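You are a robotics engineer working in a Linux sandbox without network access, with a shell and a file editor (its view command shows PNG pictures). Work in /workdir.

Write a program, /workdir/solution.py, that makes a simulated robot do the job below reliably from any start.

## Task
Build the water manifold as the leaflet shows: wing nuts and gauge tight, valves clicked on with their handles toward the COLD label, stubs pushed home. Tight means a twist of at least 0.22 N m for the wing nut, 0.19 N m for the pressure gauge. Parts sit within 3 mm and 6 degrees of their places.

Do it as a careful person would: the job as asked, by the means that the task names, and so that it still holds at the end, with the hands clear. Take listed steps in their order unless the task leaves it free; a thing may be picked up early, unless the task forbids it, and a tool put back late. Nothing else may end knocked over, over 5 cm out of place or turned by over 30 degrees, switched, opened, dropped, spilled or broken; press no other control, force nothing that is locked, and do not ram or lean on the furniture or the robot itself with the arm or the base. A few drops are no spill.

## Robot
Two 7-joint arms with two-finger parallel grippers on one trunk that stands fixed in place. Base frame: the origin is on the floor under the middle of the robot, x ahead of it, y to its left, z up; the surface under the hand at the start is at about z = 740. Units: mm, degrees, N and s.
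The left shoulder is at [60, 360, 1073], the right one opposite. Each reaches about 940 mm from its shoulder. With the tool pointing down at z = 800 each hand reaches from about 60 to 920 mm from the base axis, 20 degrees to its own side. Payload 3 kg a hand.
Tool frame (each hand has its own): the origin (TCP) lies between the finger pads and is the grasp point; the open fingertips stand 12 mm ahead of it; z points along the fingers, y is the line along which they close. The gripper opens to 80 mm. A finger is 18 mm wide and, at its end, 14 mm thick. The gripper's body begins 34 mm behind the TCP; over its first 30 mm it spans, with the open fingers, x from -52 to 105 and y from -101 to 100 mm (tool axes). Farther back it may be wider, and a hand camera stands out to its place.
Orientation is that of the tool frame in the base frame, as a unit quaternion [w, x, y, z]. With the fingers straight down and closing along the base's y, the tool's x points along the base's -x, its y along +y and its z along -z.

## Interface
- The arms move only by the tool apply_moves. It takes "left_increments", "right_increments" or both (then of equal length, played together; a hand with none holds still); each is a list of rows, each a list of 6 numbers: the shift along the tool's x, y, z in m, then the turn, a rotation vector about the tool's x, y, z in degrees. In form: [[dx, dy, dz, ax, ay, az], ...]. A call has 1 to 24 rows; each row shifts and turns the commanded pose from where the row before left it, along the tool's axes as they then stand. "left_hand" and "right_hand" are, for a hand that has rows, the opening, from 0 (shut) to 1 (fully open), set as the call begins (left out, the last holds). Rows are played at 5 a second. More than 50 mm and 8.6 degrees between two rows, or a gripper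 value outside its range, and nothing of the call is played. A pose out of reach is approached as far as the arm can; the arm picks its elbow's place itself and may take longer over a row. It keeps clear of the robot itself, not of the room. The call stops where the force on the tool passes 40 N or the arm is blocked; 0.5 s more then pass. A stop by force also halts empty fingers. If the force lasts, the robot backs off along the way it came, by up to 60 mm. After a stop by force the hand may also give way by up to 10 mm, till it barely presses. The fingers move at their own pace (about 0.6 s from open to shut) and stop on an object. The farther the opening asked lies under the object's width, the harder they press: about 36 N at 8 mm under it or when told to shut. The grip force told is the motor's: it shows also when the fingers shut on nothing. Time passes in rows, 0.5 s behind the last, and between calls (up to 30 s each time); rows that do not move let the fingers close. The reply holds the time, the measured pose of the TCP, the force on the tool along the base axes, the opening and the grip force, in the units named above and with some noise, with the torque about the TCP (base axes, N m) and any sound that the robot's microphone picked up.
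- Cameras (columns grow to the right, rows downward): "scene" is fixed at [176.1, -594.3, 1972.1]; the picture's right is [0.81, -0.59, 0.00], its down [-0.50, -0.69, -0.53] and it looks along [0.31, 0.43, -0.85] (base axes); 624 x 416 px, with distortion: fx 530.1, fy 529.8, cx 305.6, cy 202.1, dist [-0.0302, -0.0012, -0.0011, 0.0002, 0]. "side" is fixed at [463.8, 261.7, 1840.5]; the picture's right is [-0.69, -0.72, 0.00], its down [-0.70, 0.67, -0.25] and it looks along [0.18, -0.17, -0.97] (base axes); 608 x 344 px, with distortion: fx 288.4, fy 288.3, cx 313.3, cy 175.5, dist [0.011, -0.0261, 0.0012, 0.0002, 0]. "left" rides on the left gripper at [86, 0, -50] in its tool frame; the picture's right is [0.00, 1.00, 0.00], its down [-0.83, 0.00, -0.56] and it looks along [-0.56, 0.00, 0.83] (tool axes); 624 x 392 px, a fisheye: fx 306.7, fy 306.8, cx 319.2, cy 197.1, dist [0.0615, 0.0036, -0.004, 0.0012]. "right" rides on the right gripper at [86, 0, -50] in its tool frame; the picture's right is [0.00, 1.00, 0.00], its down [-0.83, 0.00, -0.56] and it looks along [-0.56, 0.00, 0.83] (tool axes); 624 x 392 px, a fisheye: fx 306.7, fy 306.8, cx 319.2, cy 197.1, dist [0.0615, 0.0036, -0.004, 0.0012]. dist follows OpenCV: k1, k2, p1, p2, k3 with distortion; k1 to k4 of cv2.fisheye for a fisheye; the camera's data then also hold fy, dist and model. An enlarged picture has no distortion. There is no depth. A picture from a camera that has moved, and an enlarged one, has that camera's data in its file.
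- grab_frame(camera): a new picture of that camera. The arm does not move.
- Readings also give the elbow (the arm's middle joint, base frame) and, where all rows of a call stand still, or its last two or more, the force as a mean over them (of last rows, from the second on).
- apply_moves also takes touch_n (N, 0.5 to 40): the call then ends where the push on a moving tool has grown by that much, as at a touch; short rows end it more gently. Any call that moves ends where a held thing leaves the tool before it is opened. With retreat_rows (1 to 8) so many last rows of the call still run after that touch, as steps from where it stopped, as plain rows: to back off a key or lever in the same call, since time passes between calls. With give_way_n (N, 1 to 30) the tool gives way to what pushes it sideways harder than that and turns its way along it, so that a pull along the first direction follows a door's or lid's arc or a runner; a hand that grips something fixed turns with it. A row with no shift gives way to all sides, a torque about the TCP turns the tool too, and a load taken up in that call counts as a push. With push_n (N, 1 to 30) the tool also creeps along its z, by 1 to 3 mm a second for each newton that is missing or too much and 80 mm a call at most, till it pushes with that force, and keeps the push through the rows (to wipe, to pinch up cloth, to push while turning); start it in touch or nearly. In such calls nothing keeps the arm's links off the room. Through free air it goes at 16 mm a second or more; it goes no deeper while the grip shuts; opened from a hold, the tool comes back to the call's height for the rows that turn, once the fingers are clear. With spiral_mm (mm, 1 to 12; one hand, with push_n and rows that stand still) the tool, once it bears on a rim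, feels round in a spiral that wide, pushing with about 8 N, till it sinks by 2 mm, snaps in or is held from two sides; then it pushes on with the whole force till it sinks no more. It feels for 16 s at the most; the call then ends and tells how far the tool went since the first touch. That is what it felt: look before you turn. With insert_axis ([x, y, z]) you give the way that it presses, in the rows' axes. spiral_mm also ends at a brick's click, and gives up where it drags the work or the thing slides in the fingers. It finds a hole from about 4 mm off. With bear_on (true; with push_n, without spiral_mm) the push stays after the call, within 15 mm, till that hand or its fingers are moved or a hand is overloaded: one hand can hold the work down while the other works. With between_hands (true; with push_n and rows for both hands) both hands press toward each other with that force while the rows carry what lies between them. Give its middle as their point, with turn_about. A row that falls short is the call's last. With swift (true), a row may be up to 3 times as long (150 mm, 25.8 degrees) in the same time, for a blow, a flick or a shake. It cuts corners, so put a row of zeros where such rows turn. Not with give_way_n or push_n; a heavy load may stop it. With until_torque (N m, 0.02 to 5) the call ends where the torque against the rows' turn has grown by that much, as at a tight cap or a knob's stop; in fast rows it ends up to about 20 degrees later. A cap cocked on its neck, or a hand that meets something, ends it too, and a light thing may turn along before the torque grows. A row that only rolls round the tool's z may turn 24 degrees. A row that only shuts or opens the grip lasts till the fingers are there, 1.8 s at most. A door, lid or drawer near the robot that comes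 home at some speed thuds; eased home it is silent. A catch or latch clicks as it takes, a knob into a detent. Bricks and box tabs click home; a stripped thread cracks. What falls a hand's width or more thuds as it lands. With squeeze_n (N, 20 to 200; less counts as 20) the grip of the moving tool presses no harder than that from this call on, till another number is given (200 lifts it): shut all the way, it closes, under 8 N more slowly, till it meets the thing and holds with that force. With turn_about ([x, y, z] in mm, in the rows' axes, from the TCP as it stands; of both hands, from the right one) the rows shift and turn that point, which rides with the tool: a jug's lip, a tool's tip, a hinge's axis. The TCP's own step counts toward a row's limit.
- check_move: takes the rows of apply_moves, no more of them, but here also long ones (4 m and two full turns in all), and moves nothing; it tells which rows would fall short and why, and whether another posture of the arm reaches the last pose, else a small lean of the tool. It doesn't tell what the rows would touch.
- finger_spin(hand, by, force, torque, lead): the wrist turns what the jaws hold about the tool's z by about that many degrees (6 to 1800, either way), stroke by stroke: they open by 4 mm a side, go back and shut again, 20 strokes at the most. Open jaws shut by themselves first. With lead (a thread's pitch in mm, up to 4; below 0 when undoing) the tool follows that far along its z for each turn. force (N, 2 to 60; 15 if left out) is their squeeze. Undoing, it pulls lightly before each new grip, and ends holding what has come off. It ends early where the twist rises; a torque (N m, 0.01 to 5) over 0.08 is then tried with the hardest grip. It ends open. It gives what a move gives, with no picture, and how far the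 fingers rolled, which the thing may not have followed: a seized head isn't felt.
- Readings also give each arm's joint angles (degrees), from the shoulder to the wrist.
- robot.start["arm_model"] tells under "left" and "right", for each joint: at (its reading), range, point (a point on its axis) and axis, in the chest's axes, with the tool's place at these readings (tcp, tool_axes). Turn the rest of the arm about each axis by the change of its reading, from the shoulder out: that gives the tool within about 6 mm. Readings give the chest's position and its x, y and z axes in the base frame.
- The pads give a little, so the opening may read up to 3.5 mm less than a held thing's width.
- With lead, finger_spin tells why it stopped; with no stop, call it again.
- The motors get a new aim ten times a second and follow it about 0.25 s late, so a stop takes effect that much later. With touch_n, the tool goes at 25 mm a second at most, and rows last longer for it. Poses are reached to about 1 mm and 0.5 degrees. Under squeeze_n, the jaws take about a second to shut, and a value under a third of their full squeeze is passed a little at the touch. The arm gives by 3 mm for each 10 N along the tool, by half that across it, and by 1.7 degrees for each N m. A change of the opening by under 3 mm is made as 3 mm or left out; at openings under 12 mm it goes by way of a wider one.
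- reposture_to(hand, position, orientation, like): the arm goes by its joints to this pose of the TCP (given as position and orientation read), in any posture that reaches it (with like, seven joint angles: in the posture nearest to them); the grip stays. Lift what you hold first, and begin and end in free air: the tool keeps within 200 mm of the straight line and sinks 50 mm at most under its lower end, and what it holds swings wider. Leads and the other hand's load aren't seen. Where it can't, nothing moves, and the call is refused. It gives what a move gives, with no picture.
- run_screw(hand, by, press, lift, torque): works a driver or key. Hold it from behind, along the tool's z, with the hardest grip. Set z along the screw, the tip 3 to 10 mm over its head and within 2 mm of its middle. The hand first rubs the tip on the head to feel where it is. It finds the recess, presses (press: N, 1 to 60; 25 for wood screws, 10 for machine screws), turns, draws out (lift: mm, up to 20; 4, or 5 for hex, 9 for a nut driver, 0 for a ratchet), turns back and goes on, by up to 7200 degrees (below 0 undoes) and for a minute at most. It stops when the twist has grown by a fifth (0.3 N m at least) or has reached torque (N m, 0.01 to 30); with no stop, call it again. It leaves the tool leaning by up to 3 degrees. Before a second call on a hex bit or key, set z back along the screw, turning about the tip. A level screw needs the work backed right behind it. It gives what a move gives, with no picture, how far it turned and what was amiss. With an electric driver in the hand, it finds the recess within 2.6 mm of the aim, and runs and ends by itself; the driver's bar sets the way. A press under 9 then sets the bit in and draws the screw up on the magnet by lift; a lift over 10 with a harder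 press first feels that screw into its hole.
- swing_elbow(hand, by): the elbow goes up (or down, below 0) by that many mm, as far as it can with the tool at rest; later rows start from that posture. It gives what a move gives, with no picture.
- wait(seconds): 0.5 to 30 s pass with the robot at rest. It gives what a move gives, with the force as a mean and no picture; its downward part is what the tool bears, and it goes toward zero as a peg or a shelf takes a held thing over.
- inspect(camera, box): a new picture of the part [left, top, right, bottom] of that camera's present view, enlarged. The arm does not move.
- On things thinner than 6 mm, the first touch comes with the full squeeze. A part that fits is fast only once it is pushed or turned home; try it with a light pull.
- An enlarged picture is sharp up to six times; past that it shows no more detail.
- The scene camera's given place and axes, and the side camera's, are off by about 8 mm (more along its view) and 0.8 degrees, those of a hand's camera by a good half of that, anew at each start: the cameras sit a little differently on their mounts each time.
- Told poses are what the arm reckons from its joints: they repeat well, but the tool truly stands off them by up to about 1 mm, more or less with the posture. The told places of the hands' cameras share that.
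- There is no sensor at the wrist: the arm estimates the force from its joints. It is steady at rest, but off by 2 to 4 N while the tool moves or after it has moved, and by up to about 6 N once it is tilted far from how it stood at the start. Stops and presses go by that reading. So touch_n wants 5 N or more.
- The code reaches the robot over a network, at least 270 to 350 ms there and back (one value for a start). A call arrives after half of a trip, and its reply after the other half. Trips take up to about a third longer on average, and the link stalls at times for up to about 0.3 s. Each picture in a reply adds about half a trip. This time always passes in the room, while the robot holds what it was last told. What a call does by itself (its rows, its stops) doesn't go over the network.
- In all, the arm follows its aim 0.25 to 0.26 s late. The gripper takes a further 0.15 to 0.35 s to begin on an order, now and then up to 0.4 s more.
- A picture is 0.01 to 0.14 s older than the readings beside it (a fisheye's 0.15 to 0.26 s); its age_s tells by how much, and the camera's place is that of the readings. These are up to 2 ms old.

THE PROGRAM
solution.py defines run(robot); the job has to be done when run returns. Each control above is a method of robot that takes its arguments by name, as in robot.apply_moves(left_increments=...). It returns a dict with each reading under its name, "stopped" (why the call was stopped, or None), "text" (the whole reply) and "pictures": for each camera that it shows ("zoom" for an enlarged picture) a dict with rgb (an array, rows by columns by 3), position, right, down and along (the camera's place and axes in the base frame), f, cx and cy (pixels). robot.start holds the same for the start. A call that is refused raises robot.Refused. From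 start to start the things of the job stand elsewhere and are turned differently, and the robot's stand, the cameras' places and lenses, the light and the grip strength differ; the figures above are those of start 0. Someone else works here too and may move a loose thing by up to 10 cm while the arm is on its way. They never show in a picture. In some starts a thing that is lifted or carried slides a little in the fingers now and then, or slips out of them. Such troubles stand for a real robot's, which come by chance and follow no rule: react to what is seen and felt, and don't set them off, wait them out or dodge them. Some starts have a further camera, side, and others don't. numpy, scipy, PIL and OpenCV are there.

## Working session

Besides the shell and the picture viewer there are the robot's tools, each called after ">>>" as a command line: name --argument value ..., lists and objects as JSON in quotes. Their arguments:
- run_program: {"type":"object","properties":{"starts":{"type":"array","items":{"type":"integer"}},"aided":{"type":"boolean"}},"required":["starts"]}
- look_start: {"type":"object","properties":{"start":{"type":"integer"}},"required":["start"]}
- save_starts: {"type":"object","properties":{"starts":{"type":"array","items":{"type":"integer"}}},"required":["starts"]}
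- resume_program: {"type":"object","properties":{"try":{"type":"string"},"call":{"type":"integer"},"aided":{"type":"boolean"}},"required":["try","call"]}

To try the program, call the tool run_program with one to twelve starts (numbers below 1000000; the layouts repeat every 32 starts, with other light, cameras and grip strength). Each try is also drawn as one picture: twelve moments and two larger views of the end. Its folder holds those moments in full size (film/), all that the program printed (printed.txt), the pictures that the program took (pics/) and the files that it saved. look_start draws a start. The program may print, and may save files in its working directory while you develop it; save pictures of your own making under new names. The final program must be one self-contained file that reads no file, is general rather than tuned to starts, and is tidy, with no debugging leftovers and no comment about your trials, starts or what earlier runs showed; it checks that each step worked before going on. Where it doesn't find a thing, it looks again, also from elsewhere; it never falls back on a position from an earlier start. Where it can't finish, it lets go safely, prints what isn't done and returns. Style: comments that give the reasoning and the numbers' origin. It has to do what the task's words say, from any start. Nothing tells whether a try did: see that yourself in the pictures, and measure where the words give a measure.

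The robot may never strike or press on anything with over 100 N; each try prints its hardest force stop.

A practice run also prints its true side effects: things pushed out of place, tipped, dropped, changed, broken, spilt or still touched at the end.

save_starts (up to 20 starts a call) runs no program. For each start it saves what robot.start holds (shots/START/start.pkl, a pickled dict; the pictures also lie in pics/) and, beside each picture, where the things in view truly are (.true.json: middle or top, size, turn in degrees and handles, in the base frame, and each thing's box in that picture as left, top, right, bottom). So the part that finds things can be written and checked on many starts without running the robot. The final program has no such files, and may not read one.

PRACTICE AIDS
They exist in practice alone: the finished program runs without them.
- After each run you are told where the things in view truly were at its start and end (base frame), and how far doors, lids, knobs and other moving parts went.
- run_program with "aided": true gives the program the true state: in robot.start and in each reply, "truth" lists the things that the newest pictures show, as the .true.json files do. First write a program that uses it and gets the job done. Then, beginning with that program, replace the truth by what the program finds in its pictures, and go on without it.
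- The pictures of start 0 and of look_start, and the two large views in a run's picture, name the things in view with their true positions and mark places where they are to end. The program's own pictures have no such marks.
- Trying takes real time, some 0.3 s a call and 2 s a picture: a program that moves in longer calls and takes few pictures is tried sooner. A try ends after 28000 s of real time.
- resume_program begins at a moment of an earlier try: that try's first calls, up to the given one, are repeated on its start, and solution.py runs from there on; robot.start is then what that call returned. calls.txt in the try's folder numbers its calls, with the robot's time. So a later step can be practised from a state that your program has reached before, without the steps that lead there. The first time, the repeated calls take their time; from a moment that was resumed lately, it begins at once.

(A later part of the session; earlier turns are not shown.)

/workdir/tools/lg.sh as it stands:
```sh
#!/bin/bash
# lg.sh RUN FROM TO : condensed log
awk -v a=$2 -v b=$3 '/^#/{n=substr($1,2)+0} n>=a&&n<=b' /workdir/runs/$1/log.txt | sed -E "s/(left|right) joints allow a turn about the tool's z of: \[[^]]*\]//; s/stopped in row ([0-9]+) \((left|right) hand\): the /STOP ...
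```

```bash
cd /workdir && tools/lg.sh 037_start181 498 722 | grep -v "^    [a-z]\|fit \| n1 d0 a0 hand: 0.42" | cut -c1-190 | head -230
```

```text
== set_down @498 t 1173 left red valve at [559.9 165.9 842.9] lean 37/55 to [565.6 166 740.2] bench cost 7.3
#499 t 1178.0 l n7 d78 a1 touch_n: 8 p [570.1 155.4 789.1] F [-0.5 2.6 1.6] Mz 0.17 o 23.2 STOP7 force
#501 t 1181.2 l n5 d47 a0 p [570.1 155.5 836.5] F [-1.8 2.8 0.2] Mz 0.17 o 34.2 
== pick @501 t 1181 left red valve at [560 165 768.2] lean 20/20 to [488.2 -31.2 792.8] hot valve 1 cost 2.4
#502 t 1184.0 l n8 d15 a56 hand: 1.0 p [565.9 165.8 836.8] F [ 1 2.1 -0.1] Mz 0.12 o 80.0 
== see_loose @502 t 1184 left 
#504 t 1189.1 l n6 d49 a0 touch_n: 8, hand: 0.42 p [564.5 166.4 788.6] F [-0.5 1.3 1 ] Mz 0.05 o 33.5 
#505 t 1191.0 l n1 d0 a0 hand: 0.0 p [564.7 166.6 788.6] F [-1.6 1.7 0.9] Mz 0.09 o 23.5 
== carry @505 t 1191 left red valve at [558.9 165.7 769 ] lean 20/20 to [488.2 -31.2 792.8] hot valve 1 cost 2.1
#506 t 1193.5 l n15 d291 a85 p [532.9 84.1 863.7] F [ 0 0.3 -1.7] Mz -0.02 o 0.0 STOP8 held thing left the tool
!! SETBACK the left hand was stopped on its way
== free_hand @506 t 1194 left
#507 t 1194.9 l n3 d0 a0 p [532.8 84 863.7] F [-0.2 0.3 -1.3] Mz -0.06 o 0.0 
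#508 t 1196.2 l n1 d0 a0 hand: 0.12 p [532.8 84 863.7] F [-0.3 0.3 -1.3] Mz -0.06 o 10.0 
#509 t 1198.1 l n5 d49 a0 p [533.1 84.6 912.7] F [-0.1 0.8 -0.6] Mz 0.02 o 10.0 
== free_hand @509 t 1198 right
#510 t 1199.6 r n1 d0 a0 hand: 0.54 p [ 419.5 -561 1050.1] F [-1.3 0.4 1.6] Mz 0.27 o 43.5 
#511 t 1200.9 r n2 d0 a0 p [ 419.5 -561 1050.1] F [-1.6 0.6 1.5] Mz 0.27 o 43.5 
== survey @511 t 1201
#512 t 1202.8 l n2 d24 a6 hand: 1.0 p [513.6 74.7 923.4] F [0.8 0.7 0.4] Mz 0.08 o 80.0 
#514 t 1207.0 l n14 d29 a106 hand: 1.0 p [529.8 98.8 923.4] F [-0.6 -0.2 0.5] Mz 0.00 o 80.0 
#516 t 1211.0 l n12 d362 a86 hand: 1.0 p [ 496.8 419.9 1087.5] F [-0.1 1.2 0 ] Mz 0.19 o 80.0 
#518 t 1214.2 l n9 d247 a59 hand: 1.0 p [ 550.7 178.8 1068.1] F [ 1.2 0.6 -0.6] Mz -0.04 o 80.0 
#520 t 1217.3 l n8 d148 a53 hand: 1.0 p [ 681.4 109.7 1078.2] F [-0.4 0.7 0.5] Mz 0.01 o 80.0 
#522 t 1220.5 l n9 d223 a60 hand: 1.0 p [ 460 138.4 1075.9] F [-1.4 0.7 -1.4] Mz -0.07 o 80.0 
#524 t 1224.8 l n13 d428 a69 hand: 1.0 p [ 760.5 443.2 1079.5] F [-0.2 0.5 -0.2] Mz -0.02 o 80.0 
#526 t 1230.1 l n19 d361 a128 p [ 419.8 558.6 1050.1] F [ 0.2 1.5 -0.7] Mz 0.05 o 80.0 
#527 t 1231.8 reposture_tol n1 d0 a0 position: [420.0, 560.0, 1050.0], orientation: [0.0, 0.0, 1.0, 0.0], like: [-10, -23, -18, 145, -8, 58, -23] p [ 419.7 560 1050 ] F [-1.3 -0.9 -0.1] Mz 0
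#528 t 1234.7 r n6 d164 a31 hand: 1.0 p [ 496.1 -422.1 1087.2] F [ 1.4 -1.4 1.6] Mz -0.05 o 79.5 
#530 t 1238.0 r n9 d249 a59 hand: 1.0 p [ 549.9 -179.3 1068.3] F [-1.2 0.3 -0.2] Mz 0.11 o 79.5 
#532 t 1241.1 r n8 d149 a53 hand: 1.0 p [ 681.1 -110.9 1078.1] F [-1.9 1.2 2.6] Mz 0.17 o 79.5 
#534 t 1245.1 r n9 d222 a60 hand: 1.0 p [ 460.6 -137 1077.6] F [-0.5 1 1.6] Mz 0.11 o 79.5 
#536 t 1249.2 r n13 d429 a69 hand: 1.0 p [ 760.5 -444.1 1080.9] F [-1.9 0.2 -1.3] Mz 0.22 o 79.5 
 hot manifold [549.8 -27.3 786.2] tilt 0
 cold manifold [ 555 -111.1 786.4] tilt 0
 board [540.4 -70 776.8] tilt 0
 leaflet [1124.2 -53.5 894.9] tilt 0
 gauge stand [787.2 180.2 751 ] tilt 0
 red stub [ 793.2 -385 793.6] tilt 0
 peg board [686.9 243.2 750.8] tilt 0
 blue stub [ 790.3 -430.8 793.5] tilt 0
 red stub [ 784.4 -522.9 793.4] tilt 0
 blue stub [ 796.4 -339.2 793.6] tilt 0
 blue stub [ 787.3 -476.7 793.4] tilt 0
 strap [418.7 -77.5 790.5] tilt 0
 red valve [548.4 56.6 751.8] tilt 92
 blue valve [742.9 355.9 758.4] tilt 90
 blue valve [ 468.5 -122.1 821.7] tilt 0
 blue valve [798.8 264.1 751.4] tilt 92
 gauge [ 621.9 -106.9 819.8] tilt 0
 strap [662.2 -62.4 790.3] tilt 0
 wing nut [418.7 -77.5 810.3] tilt 0
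 wing nut [662.2 -62.3 809.8] tilt 0
 red valve [601.1 76.2 752.2] tilt 92
 rack [ 790.4 -431 753 ] tilt 0
 missing [] mounts [array([ 1.7, -1 , -2.6, -0.1, 0.3, -0.3]), array([ 1.5, -0.6, 3.1, 0.4, 0 , -0.2])]
== pick @537 t 1249 left blue valve at [798.8 264.1 751.4] lean 42/50 to [555.1 182.8 740.2] bench cost 12.8
#538 cpu 17.6 t 1272.0 r n19 d361 a128 p [ 420.2 -560.3 1050.2] F [-0.1 1.6 0.8] Mz 0.26 o 79.5 
#539 t 1276.5 l n18 d545 a115 hand: 1.0 p [784.1 239.2 828.5] F [-0.9 0 0.4] Mz 0.02 o 80.0 
== see_loose @539 t 1276 left 
#541 t 1282.4 l n7 d73 a0 touch_n: 8, hand: 0.42 p [785.3 238.7 757.7] F [-0.8 0.8 1.6] Mz 0.10 o 34.5 
#542 t 1283.8 l n1 d0 a0 hand: 0.0 p [785.4 238.6 757.8] F [-0.4 0.5 1.7] Mz 0.09 o 23.5 
== carry @542 t 1284 left blue valve at [799 263.2 751.5] lean 42/50 to [555.1 182.8 740.2] bench cost 11.5
#543 t 1287.9 l n16 d314 a93 p [555.2 187.1 869.6] F [ 1.9 1.6 -0.3] Mz -0.17 o 23.5 
== set_down @544 t 1288 left blue valve at [559.6 179.3 843 ] lean 42/50 to [555.1 182.8 740.2] bench cost 11.5
#545 t 1293.4 l n7 d77 a2 touch_n: 8 p [555.2 186.8 795.7] F [2 1.2 1.1] Mz -0.07 o 23.5 STOP7 force
#547 t 1296.6 l n5 d67 a0 p [554.8 187 862.4] F [ 2.7 -0.2 -0.5] Mz -0.14 o 34.5 
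== pick @547 t 1297 right blue valve at [560 180 768.2] lean 5/5 to [ 518.1 -113.4 793.4] cold valve 2 cost 2.5
#548 t 1301.0 l n16 d439 a112 p [ 419.4 559.6 1050.6] F [ 0.9 -0.3 -1.4] Mz 0.00 o 34.5 
#549 t 1304.3 reposture_tol n1 d0 a0 position: [420.0, 560.0, 1050.0], orientation: [0.0, 0.0, 1.0, 0.0], like: [-10, -23, -18, 145, -8, 58, -23] p [ 420.3 560.1 1050.5] F [ 0.6 0.9 -0.4] Mz
#550 t 1310.1 r n24 d796 a120 hand: 1.0 p [554.1 183.2 837.5] F [-1.9 0.6 -0.1] Mz 0.19 o 79.5 
== see_loose @550 t 1310 right 
#552 t 1315.1 r n6 d46 a1 touch_n: 8, hand: 0.42 p [554.5 180.4 792.7] F [-1 0.1 -0.3] Mz 0.25 o 34.2 
#553 t 1316.7 r n1 d0 a0 hand: 0.0 p [554.6 180.4 792.9] F [-0.8 0 -0.2] Mz 0.25 o 23.5 
== carry @553 t 1317 right blue valve at [559.3 178.9 769.2] lean 5/5 to [ 518.1 -113.4 793.4] cold valve 2 cost 1.1
#554 t 1318.5 r n13 d392 a58 p [551.8 159.4 867.3] F [-3 2.1 -1 ] Mz 0.22 o 0.0 STOP4 held thing left the tool
!! SETBACK the right hand was stopped on its way
== free_hand @554 t 1318 left
#555 t 1319.8 l n1 d0 a0 hand: 0.56 p [ 420.1 560.4 1050.1] F [0.4 0.5 0.2] Mz 0.12 o 44.5 
#556 t 1321.1 l n2 d0 a0 p [ 420.1 560.4 1050.1] F [0.4 0.5 0.3] Mz 0.12 o 44.5 
== free_hand @556 t 1321 right
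#557 t 1322.5 r n3 d0 a0 p [551.5 159.4 867 ] F [-1.8 1.8 -1.1] Mz 0.23 o 0.0 
#558 t 1323.8 r n1 d0 a0 hand: 0.12 p [551.5 159.4 867 ] F [-1.9 1.8 -1.2] Mz 0.24 o 10.0 
#559 t 1325.5 r n4 d42 a0 p [551.3 158.8 909.8] F [-2.4 1.2 -1.3] Mz 0.19 o 10.0 
== survey @559 t 1326
#560 t 1327.5 r n3 d27 a10 hand: 1.0 p [564.2 138.6 923.5] F [-2.2 1.4 0 ] Mz 0.21 o 80.0 
#562 t 1333.2 r n21 d729 a116 p [ 419.8 -560.2 1049.2] F [-1.4 2.6 0 ] Mz 0.27 o 80.0 
#563 t 1336.8 l n13 d429 a52 hand: 1.0 p [544.6 170.2 923.3] F [0.3 1.6 0.6] Mz 0.11 o 80.0 
#565 t 1340.7 l n12 d395 a52 hand: 1.0 p [ 536.4 530.3 1086.8] F [0.2 1.6 1.2] Mz 0.23 o 80.0 
#567 t 1343.5 l n7 d225 a45 hand: 1.0 p [ 570.7 308 1068 ] F [ 0 1.1 -1.4] Mz -0.01 o 80.0 
#569 t 1346.2 l n6 d175 a39 hand: 1.0 p [ 721.2 219.3 1077.3] F [ 0.2 0.3 -0.3] Mz 0.03 o 80.0 
#571 t 1349.3 l n8 d238 a44 hand: 1.0 p [ 483.2 235.3 1078.5] F [-0.7 0.8 0.3] Mz -0.01 o 80.0 
#573 t 1353.5 l n13 d434 a50 hand: 1.0 p [ 763.3 567 1081.8] F [-0.9 -0.1 -0.3] Mz -0.03 o 80.0 
#575 t 1357.8 l n14 d345 a94 p [ 420 560.4 1049.9] F [1.2 0.3 0.2] Mz 0.00 o 80.0 
#576 t 1359.7 r n5 d126 a30 hand: 1.0 p [ 537.9 -529.9 1085.3] F [-0.6 1.7 2.1] Mz 0.16 o 80.0 
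#578 t 1362.6 r n7 d223 a45 hand: 1.0 p [ 570.2 -309.3 1068.1] F [ 0.5 -0.2 0.6] Mz 0.19 o 80.0 
#580 t 1365.2 r n6 d175 a39 hand: 1.0 p [ 720.8 -220.3 1078.2] F [-1.8 0 1.2] Mz 0.18 o 80.0 
#582 t 1368.2 r n8 d238 a44 hand: 1.0 p [ 483 -235.8 1078.4] F [-1.4 3 2.1] Mz 0.15 o 80.0 
#584 t 1372.3 r n13 d434 a50 hand: 1.0 p [ 762.2 -568.5 1077.9] F [-1 0.9 1.9] Mz 0.23 o 80.0 
 hot manifold [549.7 -27.2 786 ] tilt 0
 cold manifold [ 554.9 -111.1 786.2] tilt 0
 board [540.3 -69.9 776.6] tilt 0
 leaflet [1124.2 -53.5 894.9] tilt 0
 gauge stand [787 180 750.9] tilt 0
 red stub [ 793.6 -385.3 793.5] tilt 0
 peg board [686.7 243.4 750.9] tilt 0
 blue stub [ 790.5 -431.1 793.6] tilt 0
 red stub [ 784.5 -522.9 793.7] tilt 0
 blue stub [ 796.7 -339.4 793.5] tilt 0
 blue stub [ 787.4 -476.9 793.7] tilt 0
 strap [418.5 -77.4 790 ] tilt 0
 red valve [548.3 56.8 752 ] tilt 92
 blue valve [743 356.1 758.4] tilt 90
 blue valve [ 468.3 -122.1 821.3] tilt 0
 gauge [ 621.7 -106.9 819.8] tilt 0
 strap [662 -62.4 790.4] tilt 0
 wing nut [418.4 -77.5 809.8] tilt 0
 wing nut [662 -62.3 809.9] tilt 0
 red valve [600.9 76.5 752 ] tilt 92
 blue valve [595.8 246.1 751.8] tilt 92
 rack [ 790.6 -431.1 753 ] tilt 0
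 missing [] mounts [array([ 1.7, -1 , -2.6, -0.1, 0.3, -0.3]), array([ 1.5, -0.6, 3.1, 0.4, 0 , -0.2])]
== pick @585 t 1372 left blue valve at [595.8 246.1 751.8] lean 42/50 to [555.1 182.8 740.2] bench cost 12.7
#586 cpu 15.5 t 1392.0 r n14 d344 a94 p [ 420.2 -561.6 1050 ] F [-0.7 1.5 0.7] Mz 0.25 o 80.0 
#587 t 1395.7 l n14 d454 a46 hand: 1.0 p [620.7 236.2 830.5] F [ 0.1 1.2 -1.2] Mz 0.14 o 80.0 
== see_loose @587 t 1396 left 
#589 t 1402.2 l n7 d74 a0 touch_n: 8, hand: 0.42 p [622.4 236.8 759 ] F [1.2 1.3 0 ] Mz 0.21 o 33.8 
#590 t 1403.5 l n1 d0 a0 hand: 0.0 p [622.5 236.9 759.2] F [ 1.3 1.8 -0.1] Mz 0.20 o 23.2 
== carry @590 t 1404 left blue valve at [596.3 246.6 751.6] lean 42/50 to [555.1 182.8 740.2] bench cost 11.9
#591 t 1408.4 l n20 d167 a126 p [557.5 188.2 870.5] F [ 3.5 0.7 -1.5] Mz -0.30 o 23.2 
== set_down @592 t 1408 left blue valve at [561.6 179 843.3] lean 42/50 to [555.1 182.8 740.2] bench cost 11.9
#593 t 1413.9 l n7 d79 a2 touch_n: 8 p [555.3 188.4 796 ] F [ 2.1 1 -0.1] Mz -0.02 o 23.2 STOP7 force
#595 t 1417.2 l n5 d67 a0 p [555 188 862.4] F [ 2.2 -0.1 -2.1] Mz -0.09 o 34.2 
== pick @595 t 1417 left blue valve at [560 180 768.2] lean 5/5 to [ 517.9 -113.4 793.1] cold valve 2 cost 2.5
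#596 t 1420.7 l n11 d30 a76 hand: 1.0 p [555 183.1 834.6] F [ 0.2 -0.1 -0.6] Mz 0.01 o 80.0 
== see_loose @596 t 1421 left 
#598 t 1425.8 l n6 d44 a3 touch_n: 8, hand: 0.42 p [554.1 180.2 792.8] F [-0.5 0.5 -1.3] Mz 0.01 o 33.8 
#599 t 1427.2 l n1 d0 a0 hand: 0.0 p [554.1 180.4 793 ] F [-0.4 0.6 -1 ] Mz 0.01 o 23.2 
== carry @599 t 1427 left blue valve at [559.3 178 769.3] lean 5/5 to [ 517.9 -113.4 793.1] cold valve 2 cost 2.0
#600 t 1428.7 l n13 d391 a59 p [552.8 175.2 867 ] F [ 0.5 0.5 -0.1] Mz 0.07 o 0.0 STOP4 held thing left the tool
!! SETBACK the left hand was stopped on its way
== free_hand @600 t 1429 left
#601 t 1430.1 l n3 d0 a0 p [553 175.3 866.9] F [ 0 1.1 -0.2] Mz 0.09 o 0.0 
#602 t 1431.6 l n1 d0 a0 hand: 0.12 p [553 175.3 866.9] F [ 0 1.1 -0.2] Mz 0.09 o 10.0 
#603 t 1433.3 l n4 d42 a0 p [553.1 175 909.9] F [ 0.6 0.4 -1.6] Mz -0.08 o 10.0 
== free_hand @603 t 1433 right
#604 t 1434.6 r n2 d0 a0 p [ 420.3 -561.5 1049.9] F [-0.9 0.5 0.7] Mz 0.19 o 80.0 
== survey @604 t 1435
#605 t 1436.3 l n4 d27 a20 hand: 1.0 p [576.3 177.6 923.6] F [0.1 0.7 0.2] Mz -0.11 o 80.0 
#607 t 1440.6 l n14 d30 a106 hand: 1.0 p [548.7 187.8 923.2] F [ 0.2 0.8 -0.1] Mz 0.00 o 80.0 
#609 t 1444.0 l n10 d336 a62 hand: 1.0 p [ 515.6 479.9 1087.3] F [0.4 0.9 0.4] Mz 0.21 o 80.0 
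#611 t 1447.6 l n11 d271 a75 hand: 1.0 p [ 600.9 222.3 1067.9] F [-0.5 1.7 -1.1] Mz 0.01 o 80.0 
#613 t 1451.1 l n10 d114 a70 hand: 1.0 p [ 701.2 170.2 1077.5] F [ 1.1 1.1 -0.1] Mz -0.02 o 80.0 
#615 t 1454.8 l n11 d199 a80 hand: 1.0 p [ 506.1 207.5 1079 ] F [ 1.1 -0.4 -0.4] Mz 0.04 o 80.0 
#617 t 1459.1 l n14 d393 a91 hand: 1.0 p [ 805.8 461.5 1079.5] F [-0.2 0 0.4] Mz 0.01 o 80.0 
#619 t 1465.4 l n24 d399 a171 p [ 420 559.4 1049.3] F [ 0.7 0.5 -0.9] Mz -0.07 o 80.0 
#620 t 1467.0 reposture_tol n1 d0 a0 position: [420.0, 560.0, 1050.0], orientation: [0.0, 0.0, 1.0, 0.0], like: [-10, -23, -18, 145, -8, 58, -23] p [ 419.7 559.8 1050.3] F [ 0.8 0 -0.4] Mz 0
#621 t 1469.1 r n5 d131 a30 hand: 1.0 p [ 516.7 -480.6 1086.9] F [1.2 0.3 0.2] Mz 0.15 o 80.0 
#623 t 1472.8 r n11 d271 a76 hand: 1.0 p [ 600.5 -222.6 1068.9] F [ 0.6 -0.1 1.7] Mz 0.24 o 80.0 
#625 t 1476.3 r n10 d114 a70 hand: 1.0 p [ 701.1 -170.5 1078.1] F [-2.5 -0.5 1.8] Mz 0.12 o 80.0 
#627 t 1479.9 r n11 d198 a80 hand: 1.0 p [ 506.3 -208.4 1078.5] F [-1 -0.1 0 ] Mz 0.18 o 80.0 
#629 t 1484.4 r n14 d393 a92 hand: 1.0 p [ 806.5 -461.4 1080.5] F [-0.7 0.4 0.9] Mz 0.35 o 80.0 
 hot manifold [549.6 -27.3 786.2] tilt 0
 cold manifold [ 554.9 -111.2 786.1] tilt 0
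 board [540.3 -70 776.6] tilt 0
 leaflet [1124.2 -53.5 894.9] tilt 0
 gauge stand [787.1 180 751.2] tilt 0
 red stub [ 793.5 -385 793.6] tilt 0
 peg board [686.9 242.9 750.8] tilt 0
 blue stub [ 790.4 -431 793.6] tilt 0
 red stub [ 784.5 -523 793.4] tilt 0
 blue stub [ 796.7 -339.1 793.7] tilt 0
 blue stub [ 787.4 -477 793.4] tilt 0
 strap [418.5 -77.7 790 ] tilt 0
 red valve [548.5 56.4 752.1] tilt 92
 blue valve [743.5 356.4 759.2] tilt 90
 blue valve [ 468.4 -122.4 821.2] tilt 0
 gauge [ 621.8 -107 819.7] tilt 0
 strap [662 -62.3 790.5] tilt 0
 wing nut [418.5 -77.8 809.8] tilt 0
 wing nut [662 -62.4 810 ] tilt 0
 red valve [601.1 76.3 752.2] tilt 92
 blue valve [553.3 186.1 769 ] tilt 0
 rack [ 790.6 -431.1 753 ] tilt 0
 missing [] mounts [array([ 1.7, -1 , -2.6, -0.1, 0.3, -0.3]), array([ 1.5, -0.6, 3.1, 0.4, 0 , -0.2])]
== pick @630 t 1484 right blue valve at [553.3 186.1 769 ] lean 0/0 to [ 518 -113.5 793 ] cold valve 2 cost 2.5
#631 cpu 15.4 t 1505.5 r n21 d748 a20 hand: 1.0 p [548.2 189.3 836.5] F [-1.5 1.6 1.4] Mz 0.33 o 80.0 
== see_loose @631 t 1506 right 
#633 t 1510.6 r n6 d45 a2 touch_n: 8, hand: 0.42 p [548.4 188 793.1] F [0 0.4 2.1] Mz 0.21 o 34.0 
#634 t 1512.0 r n1 d0 a0 hand: 0.0 p [548.5 188 793.4] F [-0.5 -0.3 2.4] Mz 0.20 o 23.5 
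== carry @634 t 1512 right blue valve at [553.7 186.4 769 ] lean 0/0 to [ 518 -113.5 793 ] cold valve 2 cost 1.1
#635 t 1515.5 r n13 d394 a56 p [ 519.3 -114.4 928.5] F [-1.1 0.1 -0.5] Mz 0.25 o 23.5 
== insert @636 t 1516 right blue valve at [ 519.8 -119.4 903.9] lean 0/0 to [ 518 -113.5 793 ] cold valve 2 cost 1.1
#638 t 1521.2 r n4 d64 a0 touch_n: 8 p [ 518 -113.7 865.6] F [-0.9 2.4 0.8] Mz 0.32 o 23.5 
#640 t 1525.1 r n13 d24 a0 touch_n: 8 p [ 518.2 -113.6 852.7] F [-0.1 0 -3.1] Mz 0.25 o 23.5 STOP10 force
== push @640 t 1525 right 
#641 t 1527.1 r n6 d10 a0 touch_n: 13.0 p [ 518.5 -113.4 850.3] F [-2.3 0.6 12.2] Mz 0.22 o 23.5 
#642 t 1530.1 r n11 d21 a0 touch_n: 26 p [ 518.7 -114 843 ] F [-3.1 0.1 1.4] Mz 0.19 o 23.5 heard: snap STOP10 force
#644 t 1533.2 r n4 d44 a0 p [ 517.8 -114.1 885.7] F [-0.5 0.8 -0.5] Mz 0.24 o 33.5 
== pick @645 t 1533 left blue valve at [743.5 356.4 759.2] lean 10/13 to [550.6 281.6 758.4] bench cost 14.8
#646 cpu 2.3 t 1540.4 r n17 d489 a123 p [ 419.2 -560.6 1051.8] F [-1.5 1.6 -0.6] Mz 0.12 o 33.5 
#647 t 1544.1 l n14 d471 a42 hand: 1.0 p [755.8 339.4 828.2] F [ 0.1 1.7 -1.1] Mz -0.01 o 80.0 
== see_loose @647 t 1544 left 
#649 t 1550.2 l n7 d64 a5 touch_n: 8, hand: 0.42 p [756 340.7 764.2] F [0.1 0.1 0.4] Mz 0.03 o 33.5 
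#650 t 1551.7 l n1 d0 a0 hand: 0.0 p [756.1 340.5 764.2] F [0 0 0.4] Mz 0.03 o 23.0 
== carry @650 t 1552 left blue valve at [743.4 356.5 758.6] lean 5/8 to [551.9 281.8 763.2] bench cost 14.5
#651 t 1554.5 l n10 d296 a39 p [560 235.3 837 ] F [ 0.7 1 -1.3] Mz 0.10 o 23.0 
== set_down @652 t 1554 left blue valve at [559.8 256.9 832.8] lean 5/8 to [551.9 281.8 763.2] bench cost 14.5
#653 t 1560.0 l n7 d79 a0 touch_n: 8 p [559.8 233.3 764.1] F [0.5 1.4 0 ] Mz 0.02 o 23.0 STOP7 force
#655 t 1563.3 l n5 d66 a0 p [560.3 232.8 830.3] F [ 0.5 -0.5 0.3] Mz 0.03 o 34.0 
== pick @655 t 1563 left blue valve at [550.6 253.3 751.2] lean 52/40 to [495.1 212.8 740.2] bench cost 8.2
#656 t 1566.3 l n7 d12 a45 hand: 1.0 p [549.7 228.9 830.1] F [-0.9 0.5 0.3] Mz 0.11 o 79.5 
== see_loose @656 t 1566 left 
#658 t 1573.1 l n8 d84 a14 touch_n: 8, hand: 0.42 p [561.1 229.9 756.7] F [-1.2 1.2 1.4] Mz 0.14 o 34.2 
#659 t 1574.6 l n1 d0 a0 hand: 0.0 p [561.2 229.9 756.8] F [-1 1.2 1.4] Mz 0.13 o 23.5 
== carry @659 t 1575 left blue valve at [556.1 254.9 751.1] lean 52/40 to [495.1 212.8 740.2] bench cost 8.8
#660 t 1578.7 l n16 d154 a98 p [497 216.9 867.5] F [ 2.6 2.4 -1.9] Mz -0.15 o 23.5 
== set_down @661 t 1579 left blue valve at [501.2 209.6 843.1] lean 52/40 to [495.1 212.8 740.2] bench cost 8.8
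#662 t 1584.0 l n7 d79 a1 touch_n: 8 p [495.2 217.4 793.2] F [ 1.8 -0.2 -0.2] Mz 0.05 o 23.5 STOP7 force
#664 t 1587.3 l n5 d52 a0 p [494.7 217 845.3] F [ 1.6 1.2 -0.8] Mz -0.06 o 34.5 
== pick @664 t 1587 left blue valve at [500 210 768.2] lean 15/15 to [ 568.5 -110.3 793 ] cold valve 3 cost 3.5
#665 t 1590.6 l n10 d12 a67 hand: 1.0 p [494.5 213 835.7] F [ 2.5 1.4 -0.2] Mz 0.11 o 80.0 
== see_loose @665 t 1591 left 
#667 t 1595.5 l n6 d42 a2 touch_n: 8, hand: 0.42 p [494.3 210.4 796.1] F [1 0.8 0 ] Mz 0.07 o 34.0 
#668 t 1596.8 l n1 d0 a0 hand: 0.0 p [494.2 210.5 796.2] F [ 1 0.9 -0.1] Mz 0.07 o 23.0 
== carry @668 t 1597 left blue valve at [499.4 208.5 769 ] lean 15/15 to [ 568.5 -110.3 793 ] cold valve 3 cost 3.0
#669 t 1600.5 l n14 d427 a58 p [ 568.6 -110.7 930 ] F [ 0.4 0.8 -1.4] Mz 0.14 o 23.0 
== insert @670 t 1600 left blue valve at [ 569.3 -116.4 903.2] lean 15/15 to [ 568.5 -110.3 793 ] cold valve 3 cost 3.0
#672 t 1606.2 l n4 d62 a1 touch_n: 8 p [ 568.2 -110.9 868.8] F [-0.3 0.7 -0.1] Mz 0.10 o 23.0 
#674 t 1610.4 l n13 d24 a1 touch_n: 8 p [ 568.8 -111.6 854.5] F [ 1.7 0.2 -5.1] Mz 0.02 o 23.0 STOP11 force
```

```bash
cd /workdir && grep -n "^== \(insert\|swivel\|press\)" runs/037_start160/log.txt | cut -c1-150 | tail -14; tools/lg.sh 037_start160 575 624 | cut -c1-190
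```

```text
410:== insert @200 t 465 right wing nut at [680.4 -57.6 849.8] lean 45/45 to [680.8 -56.1 806.7] wing nut at the inlet end cost 7.1
540:== insert @276 t 636 left gauge at [634.6 -15.4 872.1] lean 5/5 to [635.9 -16.2 799.1] gauge cost 0.8
673:== insert @349 t 802 right blue valve at [624.8 138.2 859.9] lean 0/0 to [629.7 137.5 792.1] cold valve 1 cost 1.9
779:== insert @386 t 903 left red valve at [710.5 116.1 861.8] lean 0/0 to [715.4 115.9 793.2] hot valve 1 cost 2.1
885:== insert @423 t 1002 right blue valve at [625.1  87.3 903.3] lean 0/0 to [632.   87.6 793.4] cold valve 2 cost 1.0
911:== swivel @432 t 1021 cold valve 2
1017:== insert @472 t 1120 right red valve at [714.6  16.1 859.7] lean 5/5 to [719.5  15.6 793.4] hot valve 2 cost 1.7
1145:== insert @514 t 1223 left blue valve at [629.4  38.6 904.2] lean 20/20 to [635.   37.8 792.9] cold valve 3 cost 3.8
1171:== swivel @523 t 1240 cold valve 3
1218:== insert @543 t 1279 right red stub at [715. 116. 921.] lean 15/15 to [715.4 116.7 829.1] hot stub 1 cost 1.7
1260:== insert @559 t 1312 right blue stub at [631.2 137.3 921.7] lean 5/5 to [631.1 137.2 829.1] cold stub 1 cost 0.7
1302:== insert @575 t 1348 right red stub at [718.9  16.4 919.2] lean 20/20 to [720.   16.  829.3] hot stub 2 cost 2.1
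1345:== insert @592 t 1400 right blue stub at [631.3  86.4 920.7] lean 10/10 to [632.8  87.3 829. ] cold stub 2 cost 1.1
1387:== insert @608 t 1436 right blue stub at [634.   37.5 921.8] lean 15/15 to [634.9  37.5 828.8] cold stub 3 cost 1.3
 fit red stub (3, 2) q 0.81 [-0.9 0.1 -0.1 0.1 -0.3 0.1]
 fit red stub (6, 3) q 0.81 [-0.9 0.1 -0.1 0 -0.3 0.1]
== insert @575 t 1348 right red stub at [718.9 16.4 919.2] lean 20/20 to [720 16 829.3] hot stub 2 cost 2.1
 fit red stub (3, 2) q 0.81 [ 0 -0.1 0 0 -0.1 0 ]
 fit red stub (6, 3) q 0.81 [ 0 -0.1 0 0 -0.1 0.1]
 fit board (6, 3) q 0.46 e 0.66 [ 0.2 -0.2 1.2 0 0.2 -0.2]
#577 t 1351.2 r n3 d20 a1 touch_n: 8 p [720.6 16.8 937.2] F [0.1 1.2 0.6] Mz 0.02 o 15.1 
 fit red stub (3, 2) q 0.81 [-0.3 -0.1 0.5 -0.1 0.3 -0.1]
 fit red stub (6, 3) q 0.81 [-0.5 -0.1 0.6 -0.1 0 -0.8]
 fit board (3,) q 0.47 e 0.72 [0 0.1 1 -0.1 0.2 0 ]
 fit red valve (2,) q 0.66 [ 0.4 0.1 0 0 -0.1 0.3]
#579 t 1354.7 r n16 d30 a0 touch_n: 8 p [721 16.6 928 ] F [-0.9 0.5 -0.8] Mz -0.02 o 15.1 STOP9 force
#580 t 1357.2 r n13 d21 a0 touch_n: 14 p [721.5 16.7 927.8] F [-0.7 -0.2 -0.3] Mz -0.05 o 15.1 STOP8 force
#581 t 1375.6 r n1 d0 a0 push_n: 12, spiral_mm: 4, insert_axis: [0.33, -0.0, 0.94] p [720.7 16.2 910.1] F [1.5 1.2 7.2] Mz -0.10 o 15.1 the right tool went since the first touch: [-0.4, -0.3
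== push @581 t 1376 right 
#582 t 1377.8 r n6 d10 a0 touch_n: 13.0 p [720.4 15.9 910.2] F [ 1.4 1.6 -0.2] Mz -0.03 o 15.1 STOP6 force
#583 t 1380.9 r n11 d21 a0 touch_n: 26 p [719.7 16.6 909.9] F [-0.6 0.5 2.3] Mz 0.06 o 15.1 STOP11 force
#584 t 1382.3 r n1 d0 a0 hand: 0.31 p [718.3 15.3 908.8] F [-0.4 1.9 0.2] Mz -0.09 o 25.2 
#585 t 1384.2 r n5 d49 a0 p [718.7 16.2 958.3] F [-0.8 1.4 -1.1] Mz -0.10 o 25.2 
 fit board (6, 3) q 0.44 e 0.68 [ 0.1 -0.2 1 0 0.1 0 ]
 fit red stub (5, 2) q 0.72 [-1.8 -0.4 1.1 0 -0.4 0.7]
== pick @586 t 1384 right blue stub at [ 838.4 -262 793.8] lean 10/10 to [632.8 87.3 829 ] cold stub 2 cost 1.3
#587 t 1388.8 r n12 d334 a27 hand: 1.0 p [ 836.5 -261.9 877.1] F [-0.4 0 0.5] Mz 0.14 o 79.9 
== see_loose @587 t 1389 right 
 fit blue stub (10, 5) q 0.74 [-0.9 0.3 1.3 -0.1 -0.8 0.9]
 fit blue stub (6, 3) q 0.71 [ 0.6 -0.1 0.9 0 -0.1 -6.9]
 fit blue stub (6, 3) q 0.71 [-0.4 0.2 0.9 0 -0.1 7 ]
#589 t 1393.7 r n6 d47 a8 touch_n: 8, hand: 0.32 p [ 837.4 -261.8 831.1] F [-1.7 0.6 0.5] Mz -0.04 o 25.9 
#590 t 1395.1 r n1 d0 a0 hand: 0.0 p [ 837.4 -261.7 831.4] F [-1.8 0.6 0.6] Mz -0.06 o 15.1 
== carry @590 t 1395 right blue stub at [ 838 -261.7 794.2] lean 10/10 to [632.8 87.3 829 ] cold stub 2 cost 1.1
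#591 t 1399.8 r n18 d605 a48 p [631.4 87.9 957.1] F [-0.2 0.3 -1 ] Mz 0.02 o 15.1 
 fit blue stub (3, 2) q 0.75 [-1.2 -0.8 -0.1 -0.6 -0.2 -0.1]
 fit blue stub (6, 3) q 0.76 [-1.1 -0.7 -0.2 -0.7 -0.1 -3.5]
== insert @592 t 1400 right blue stub at [631.3 86.4 920.7] lean 10/10 to [632.8 87.3 829 ] cold stub 2 cost 1.1
 fit blue stub (3, 2) q 0.75 [ 0 0 0 0 0 -0.2]
 fit blue stub (6, 3) q 0.76 [ 0.2 0 -0.1 -0.1 0 -5.1]
 fit board (6, 3) q 0.46 e 0.64 [ 0.6 0.1 1 0 -0.1 0.1]
#594 cpu 1.0 t 1403.8 r n3 d22 a1 touch_n: 8 p [633.3 88.7 937.4] F [-0.8 1.5 0.2] Mz -0.05 o 15.1 
 fit blue stub (3, 2) q 0.74 [-0.7 -0.4 0.5 0.4 -0.4 0.1]
 fit blue stub (6, 3) q 0.75 [-1 -0.6 0.7 0.6 -0.6 -3.4]
 fit board (3,) q 0.43 e 0.63 [-0.3 0 1.1 0.1 -0.2 0.1]
 fit blue valve (2,) q 0.58 [ 1.8 0.8 0.5 0 0.3 -0.5]
#596 t 1407.5 r n16 d33 a1 touch_n: 8 p [636.1 89.9 928.1] F [-1.3 1.3 0.8] Mz -0.15 o 15.1 STOP9 force
#597 t 1411.0 r n13 d20 a0 touch_n: 14 p [636 89.9 912.2] F [-2 -0.4 7.3] Mz -0.05 o 15.1 
== push @597 t 1411 right 
#598 t 1413.2 r n6 d10 a0 touch_n: 13.0 p [637.1 90.8 911.7] F [0 0.5 0.2] Mz -0.16 o 15.1 STOP6 force
#599 t 1416.2 r n11 d21 a0 touch_n: 26 p [637 90.8 911.6] F [-0.4 0.5 1.9] Mz 0.00 o 15.1 STOP10 force
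#600 t 1417.6 r n1 d0 a0 hand: 0.31 p [636.3 89.6 910.6] F [-1 0.7 0.3] Mz 0.00 o 25.2 
#601 t 1419.4 r n5 d47 a0 p [636.2 89.6 958.2] F [-0.5 0.6 -0.5] Mz -0.15 o 25.2 
 fit board (6, 3) q 0.47 e 0.66 [-0.2 0 0.9 0 0 -0.1]
 fit blue stub (5, 2) q 0.67 [-1.6 -1.2 1.7 0.6 -0.2 3.4]
== pick @602 t 1419 right blue stub at [ 861.5 -301.8 793.9] lean 15/15 to [634.9 37.5 828.8] cold stub 3 cost 1.9
#603 cpu 1.1 t 1425.0 r n15 d475 a39 hand: 1.0 p [ 860.5 -300.7 876.2] F [-1.5 0.2 -1.2] Mz 0.14 o 79.7 
== see_loose @603 t 1425 right 
 fit blue stub (10, 5) q 0.73 [-1.1 -0.3 1.3 -0.2 -1.1 -3.2]
 fit blue stub (6, 3) q 0.72 [ 0.6 -0.1 0.9 -0.1 -0.1 19.3]
 fit blue stub (6, 3) q 0.72 [-0.9 -0.3 1.2 -0.1 -0.1 11.3]
#605 t 1430.1 r n6 d46 a4 touch_n: 8, hand: 0.32 p [ 860.3 -301.5 831 ] F [-1.3 1.4 0.3] Mz 0.01 o 25.2 
#606 t 1431.5 r n1 d0 a0 hand: 0.0 p [ 860.3 -301.5 831.3] F [-1.2 1.2 0.5] Mz 0.02 o 15.1 
== carry @606 t 1432 right blue stub at [ 860.6 -302.1 794.4] lean 15/15 to [634.9 37.5 828.8] cold stub 3 cost 1.3
#607 t 1435.5 r n16 d489 a42 p [634 38.6 958.9] F [-0.5 0.8 -0.8] Mz -0.04 o 15.1 
 fit blue stub (3, 2) q 0.77 [-1.5 -0.6 -0.3 -0.3 -0.4 0 ]
 fit blue stub (6, 3) q 0.77 [-1.5 -0.6 -0.3 -0.3 -0.4 -0.4]
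== insert @608 t 1436 right blue stub at [634 37.5 921.8] lean 15/15 to [634.9 37.5 828.8] cold stub 3 cost 1.3
 fit blue stub (3, 2) q 0.77 [ 0.1 0 0 0 0 0 ]
 fit blue stub (6, 3) q 0.77 [ 0.1 0 0 -0.1 0.1 0.1]
 fit board (6, 3) q 0.44 e 0.61 [ 0.1 0 0.5 0.1 -0.1 0 ]
#610 cpu 1.2 t 1439.8 r n3 d23 a1 touch_n: 8 p [635.5 38.4 937.4] F [-0.2 1.6 0 ] Mz -0.05 o 15.1 
 fit blue stub (3, 2) q 0.76 [-0.4 -0.3 0.3 0.3 -0.3 0.1]
 fit blue stub (6, 3) q 0.76 [-0.7 -0.5 0.5 0.5 -0.6 0.3]
 fit board (3,) q 0.41 e 0.59 [0 0.1 0.3 0.1 0 0 ]
 fit blue valve (2,) q 0.66 [ 0.2 -0.5 0.3 0.2 0.3 0 ]
#612 t 1443.7 r n16 d32 a1 touch_n: 8 p [637 38.7 928.7] F [ 0.5 -0.3 -0.3] Mz 0.14 o 15.1 STOP8 force
#613 t 1447.1 r n13 d21 a0 touch_n: 14 p [636.6 38.9 911.4] F [-1.8 -0.4 6.2] Mz -0.10 o 15.1 
== push @613 t 1447 right 
#614 t 1449.1 r n6 d10 a0 touch_n: 13.0 p [637.1 38.9 911.4] F [-0.9 1.2 2.5] Mz -0.04 o 15.1 STOP6 force
#615 t 1452.2 r n11 d21 a0 touch_n: 26 p [637.6 39.1 911.7] F [0.4 0.7 4.2] Mz -0.02 o 15.1 STOP11 force
#616 t 1453.4 r n1 d0 a0 hand: 0.31 p [636.2 38.6 911.1] F [-0.9 -0.1 -0.9] Mz 0.07 o 25.2 
#617 t 1455.3 r n5 d48 a0 p [636.5 38.7 958.2] F [-0.4 -0.2 0.3] Mz -0.10 o 25.2 
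 fit board (6, 3) q 0.45 e 0.63 [ 0.2 -0.2 0.6 0.1 -0.2 0 ]
 fit blue stub (5, 2) q 0.69 [-2.1 -0.6 2.2 0.2 -0.2 0.7]
== free_hand @618 t 1455 left
#619 cpu 1.2 t 1458.4 l n1 d0 a0 hand: 0.53 p [ 419.9 559.9 1049.7] F [ 2.6 -0.2 1.9] Mz -0.05 o 42.7 
#620 t 1459.7 l n2 d0 a0 p [ 419.9 559.9 1049.7] F [ 2.5 -0.4 1.7] Mz -0.05 o 42.7 
#621 t 1460.9 l n2 d0 a0 p [ 419.9 559.9 1049.7] F [ 2.6 -0.4 2 ] Mz -0.05 o 42.7 
== free_hand @621 t 1461 right
#622 t 1462.3 r n1 d0 a0 hand: 0.44 p [636.5 38.7 958.1] F [-0.5 0 0 ] Mz -0.12 o 35.0 
#623 t 1463.6 r n2 d2 a0 p [636.6 38.8 960.6] F [-0.4 0.6 0.3] Mz -0.12 o 35.0 
#624 t 1468.2 r n19 d643 a38 p [ 419.9 -560.3 1049.5] F [ 0.5 2.4 -1.3] Mz -0.07 o 35.0 
```

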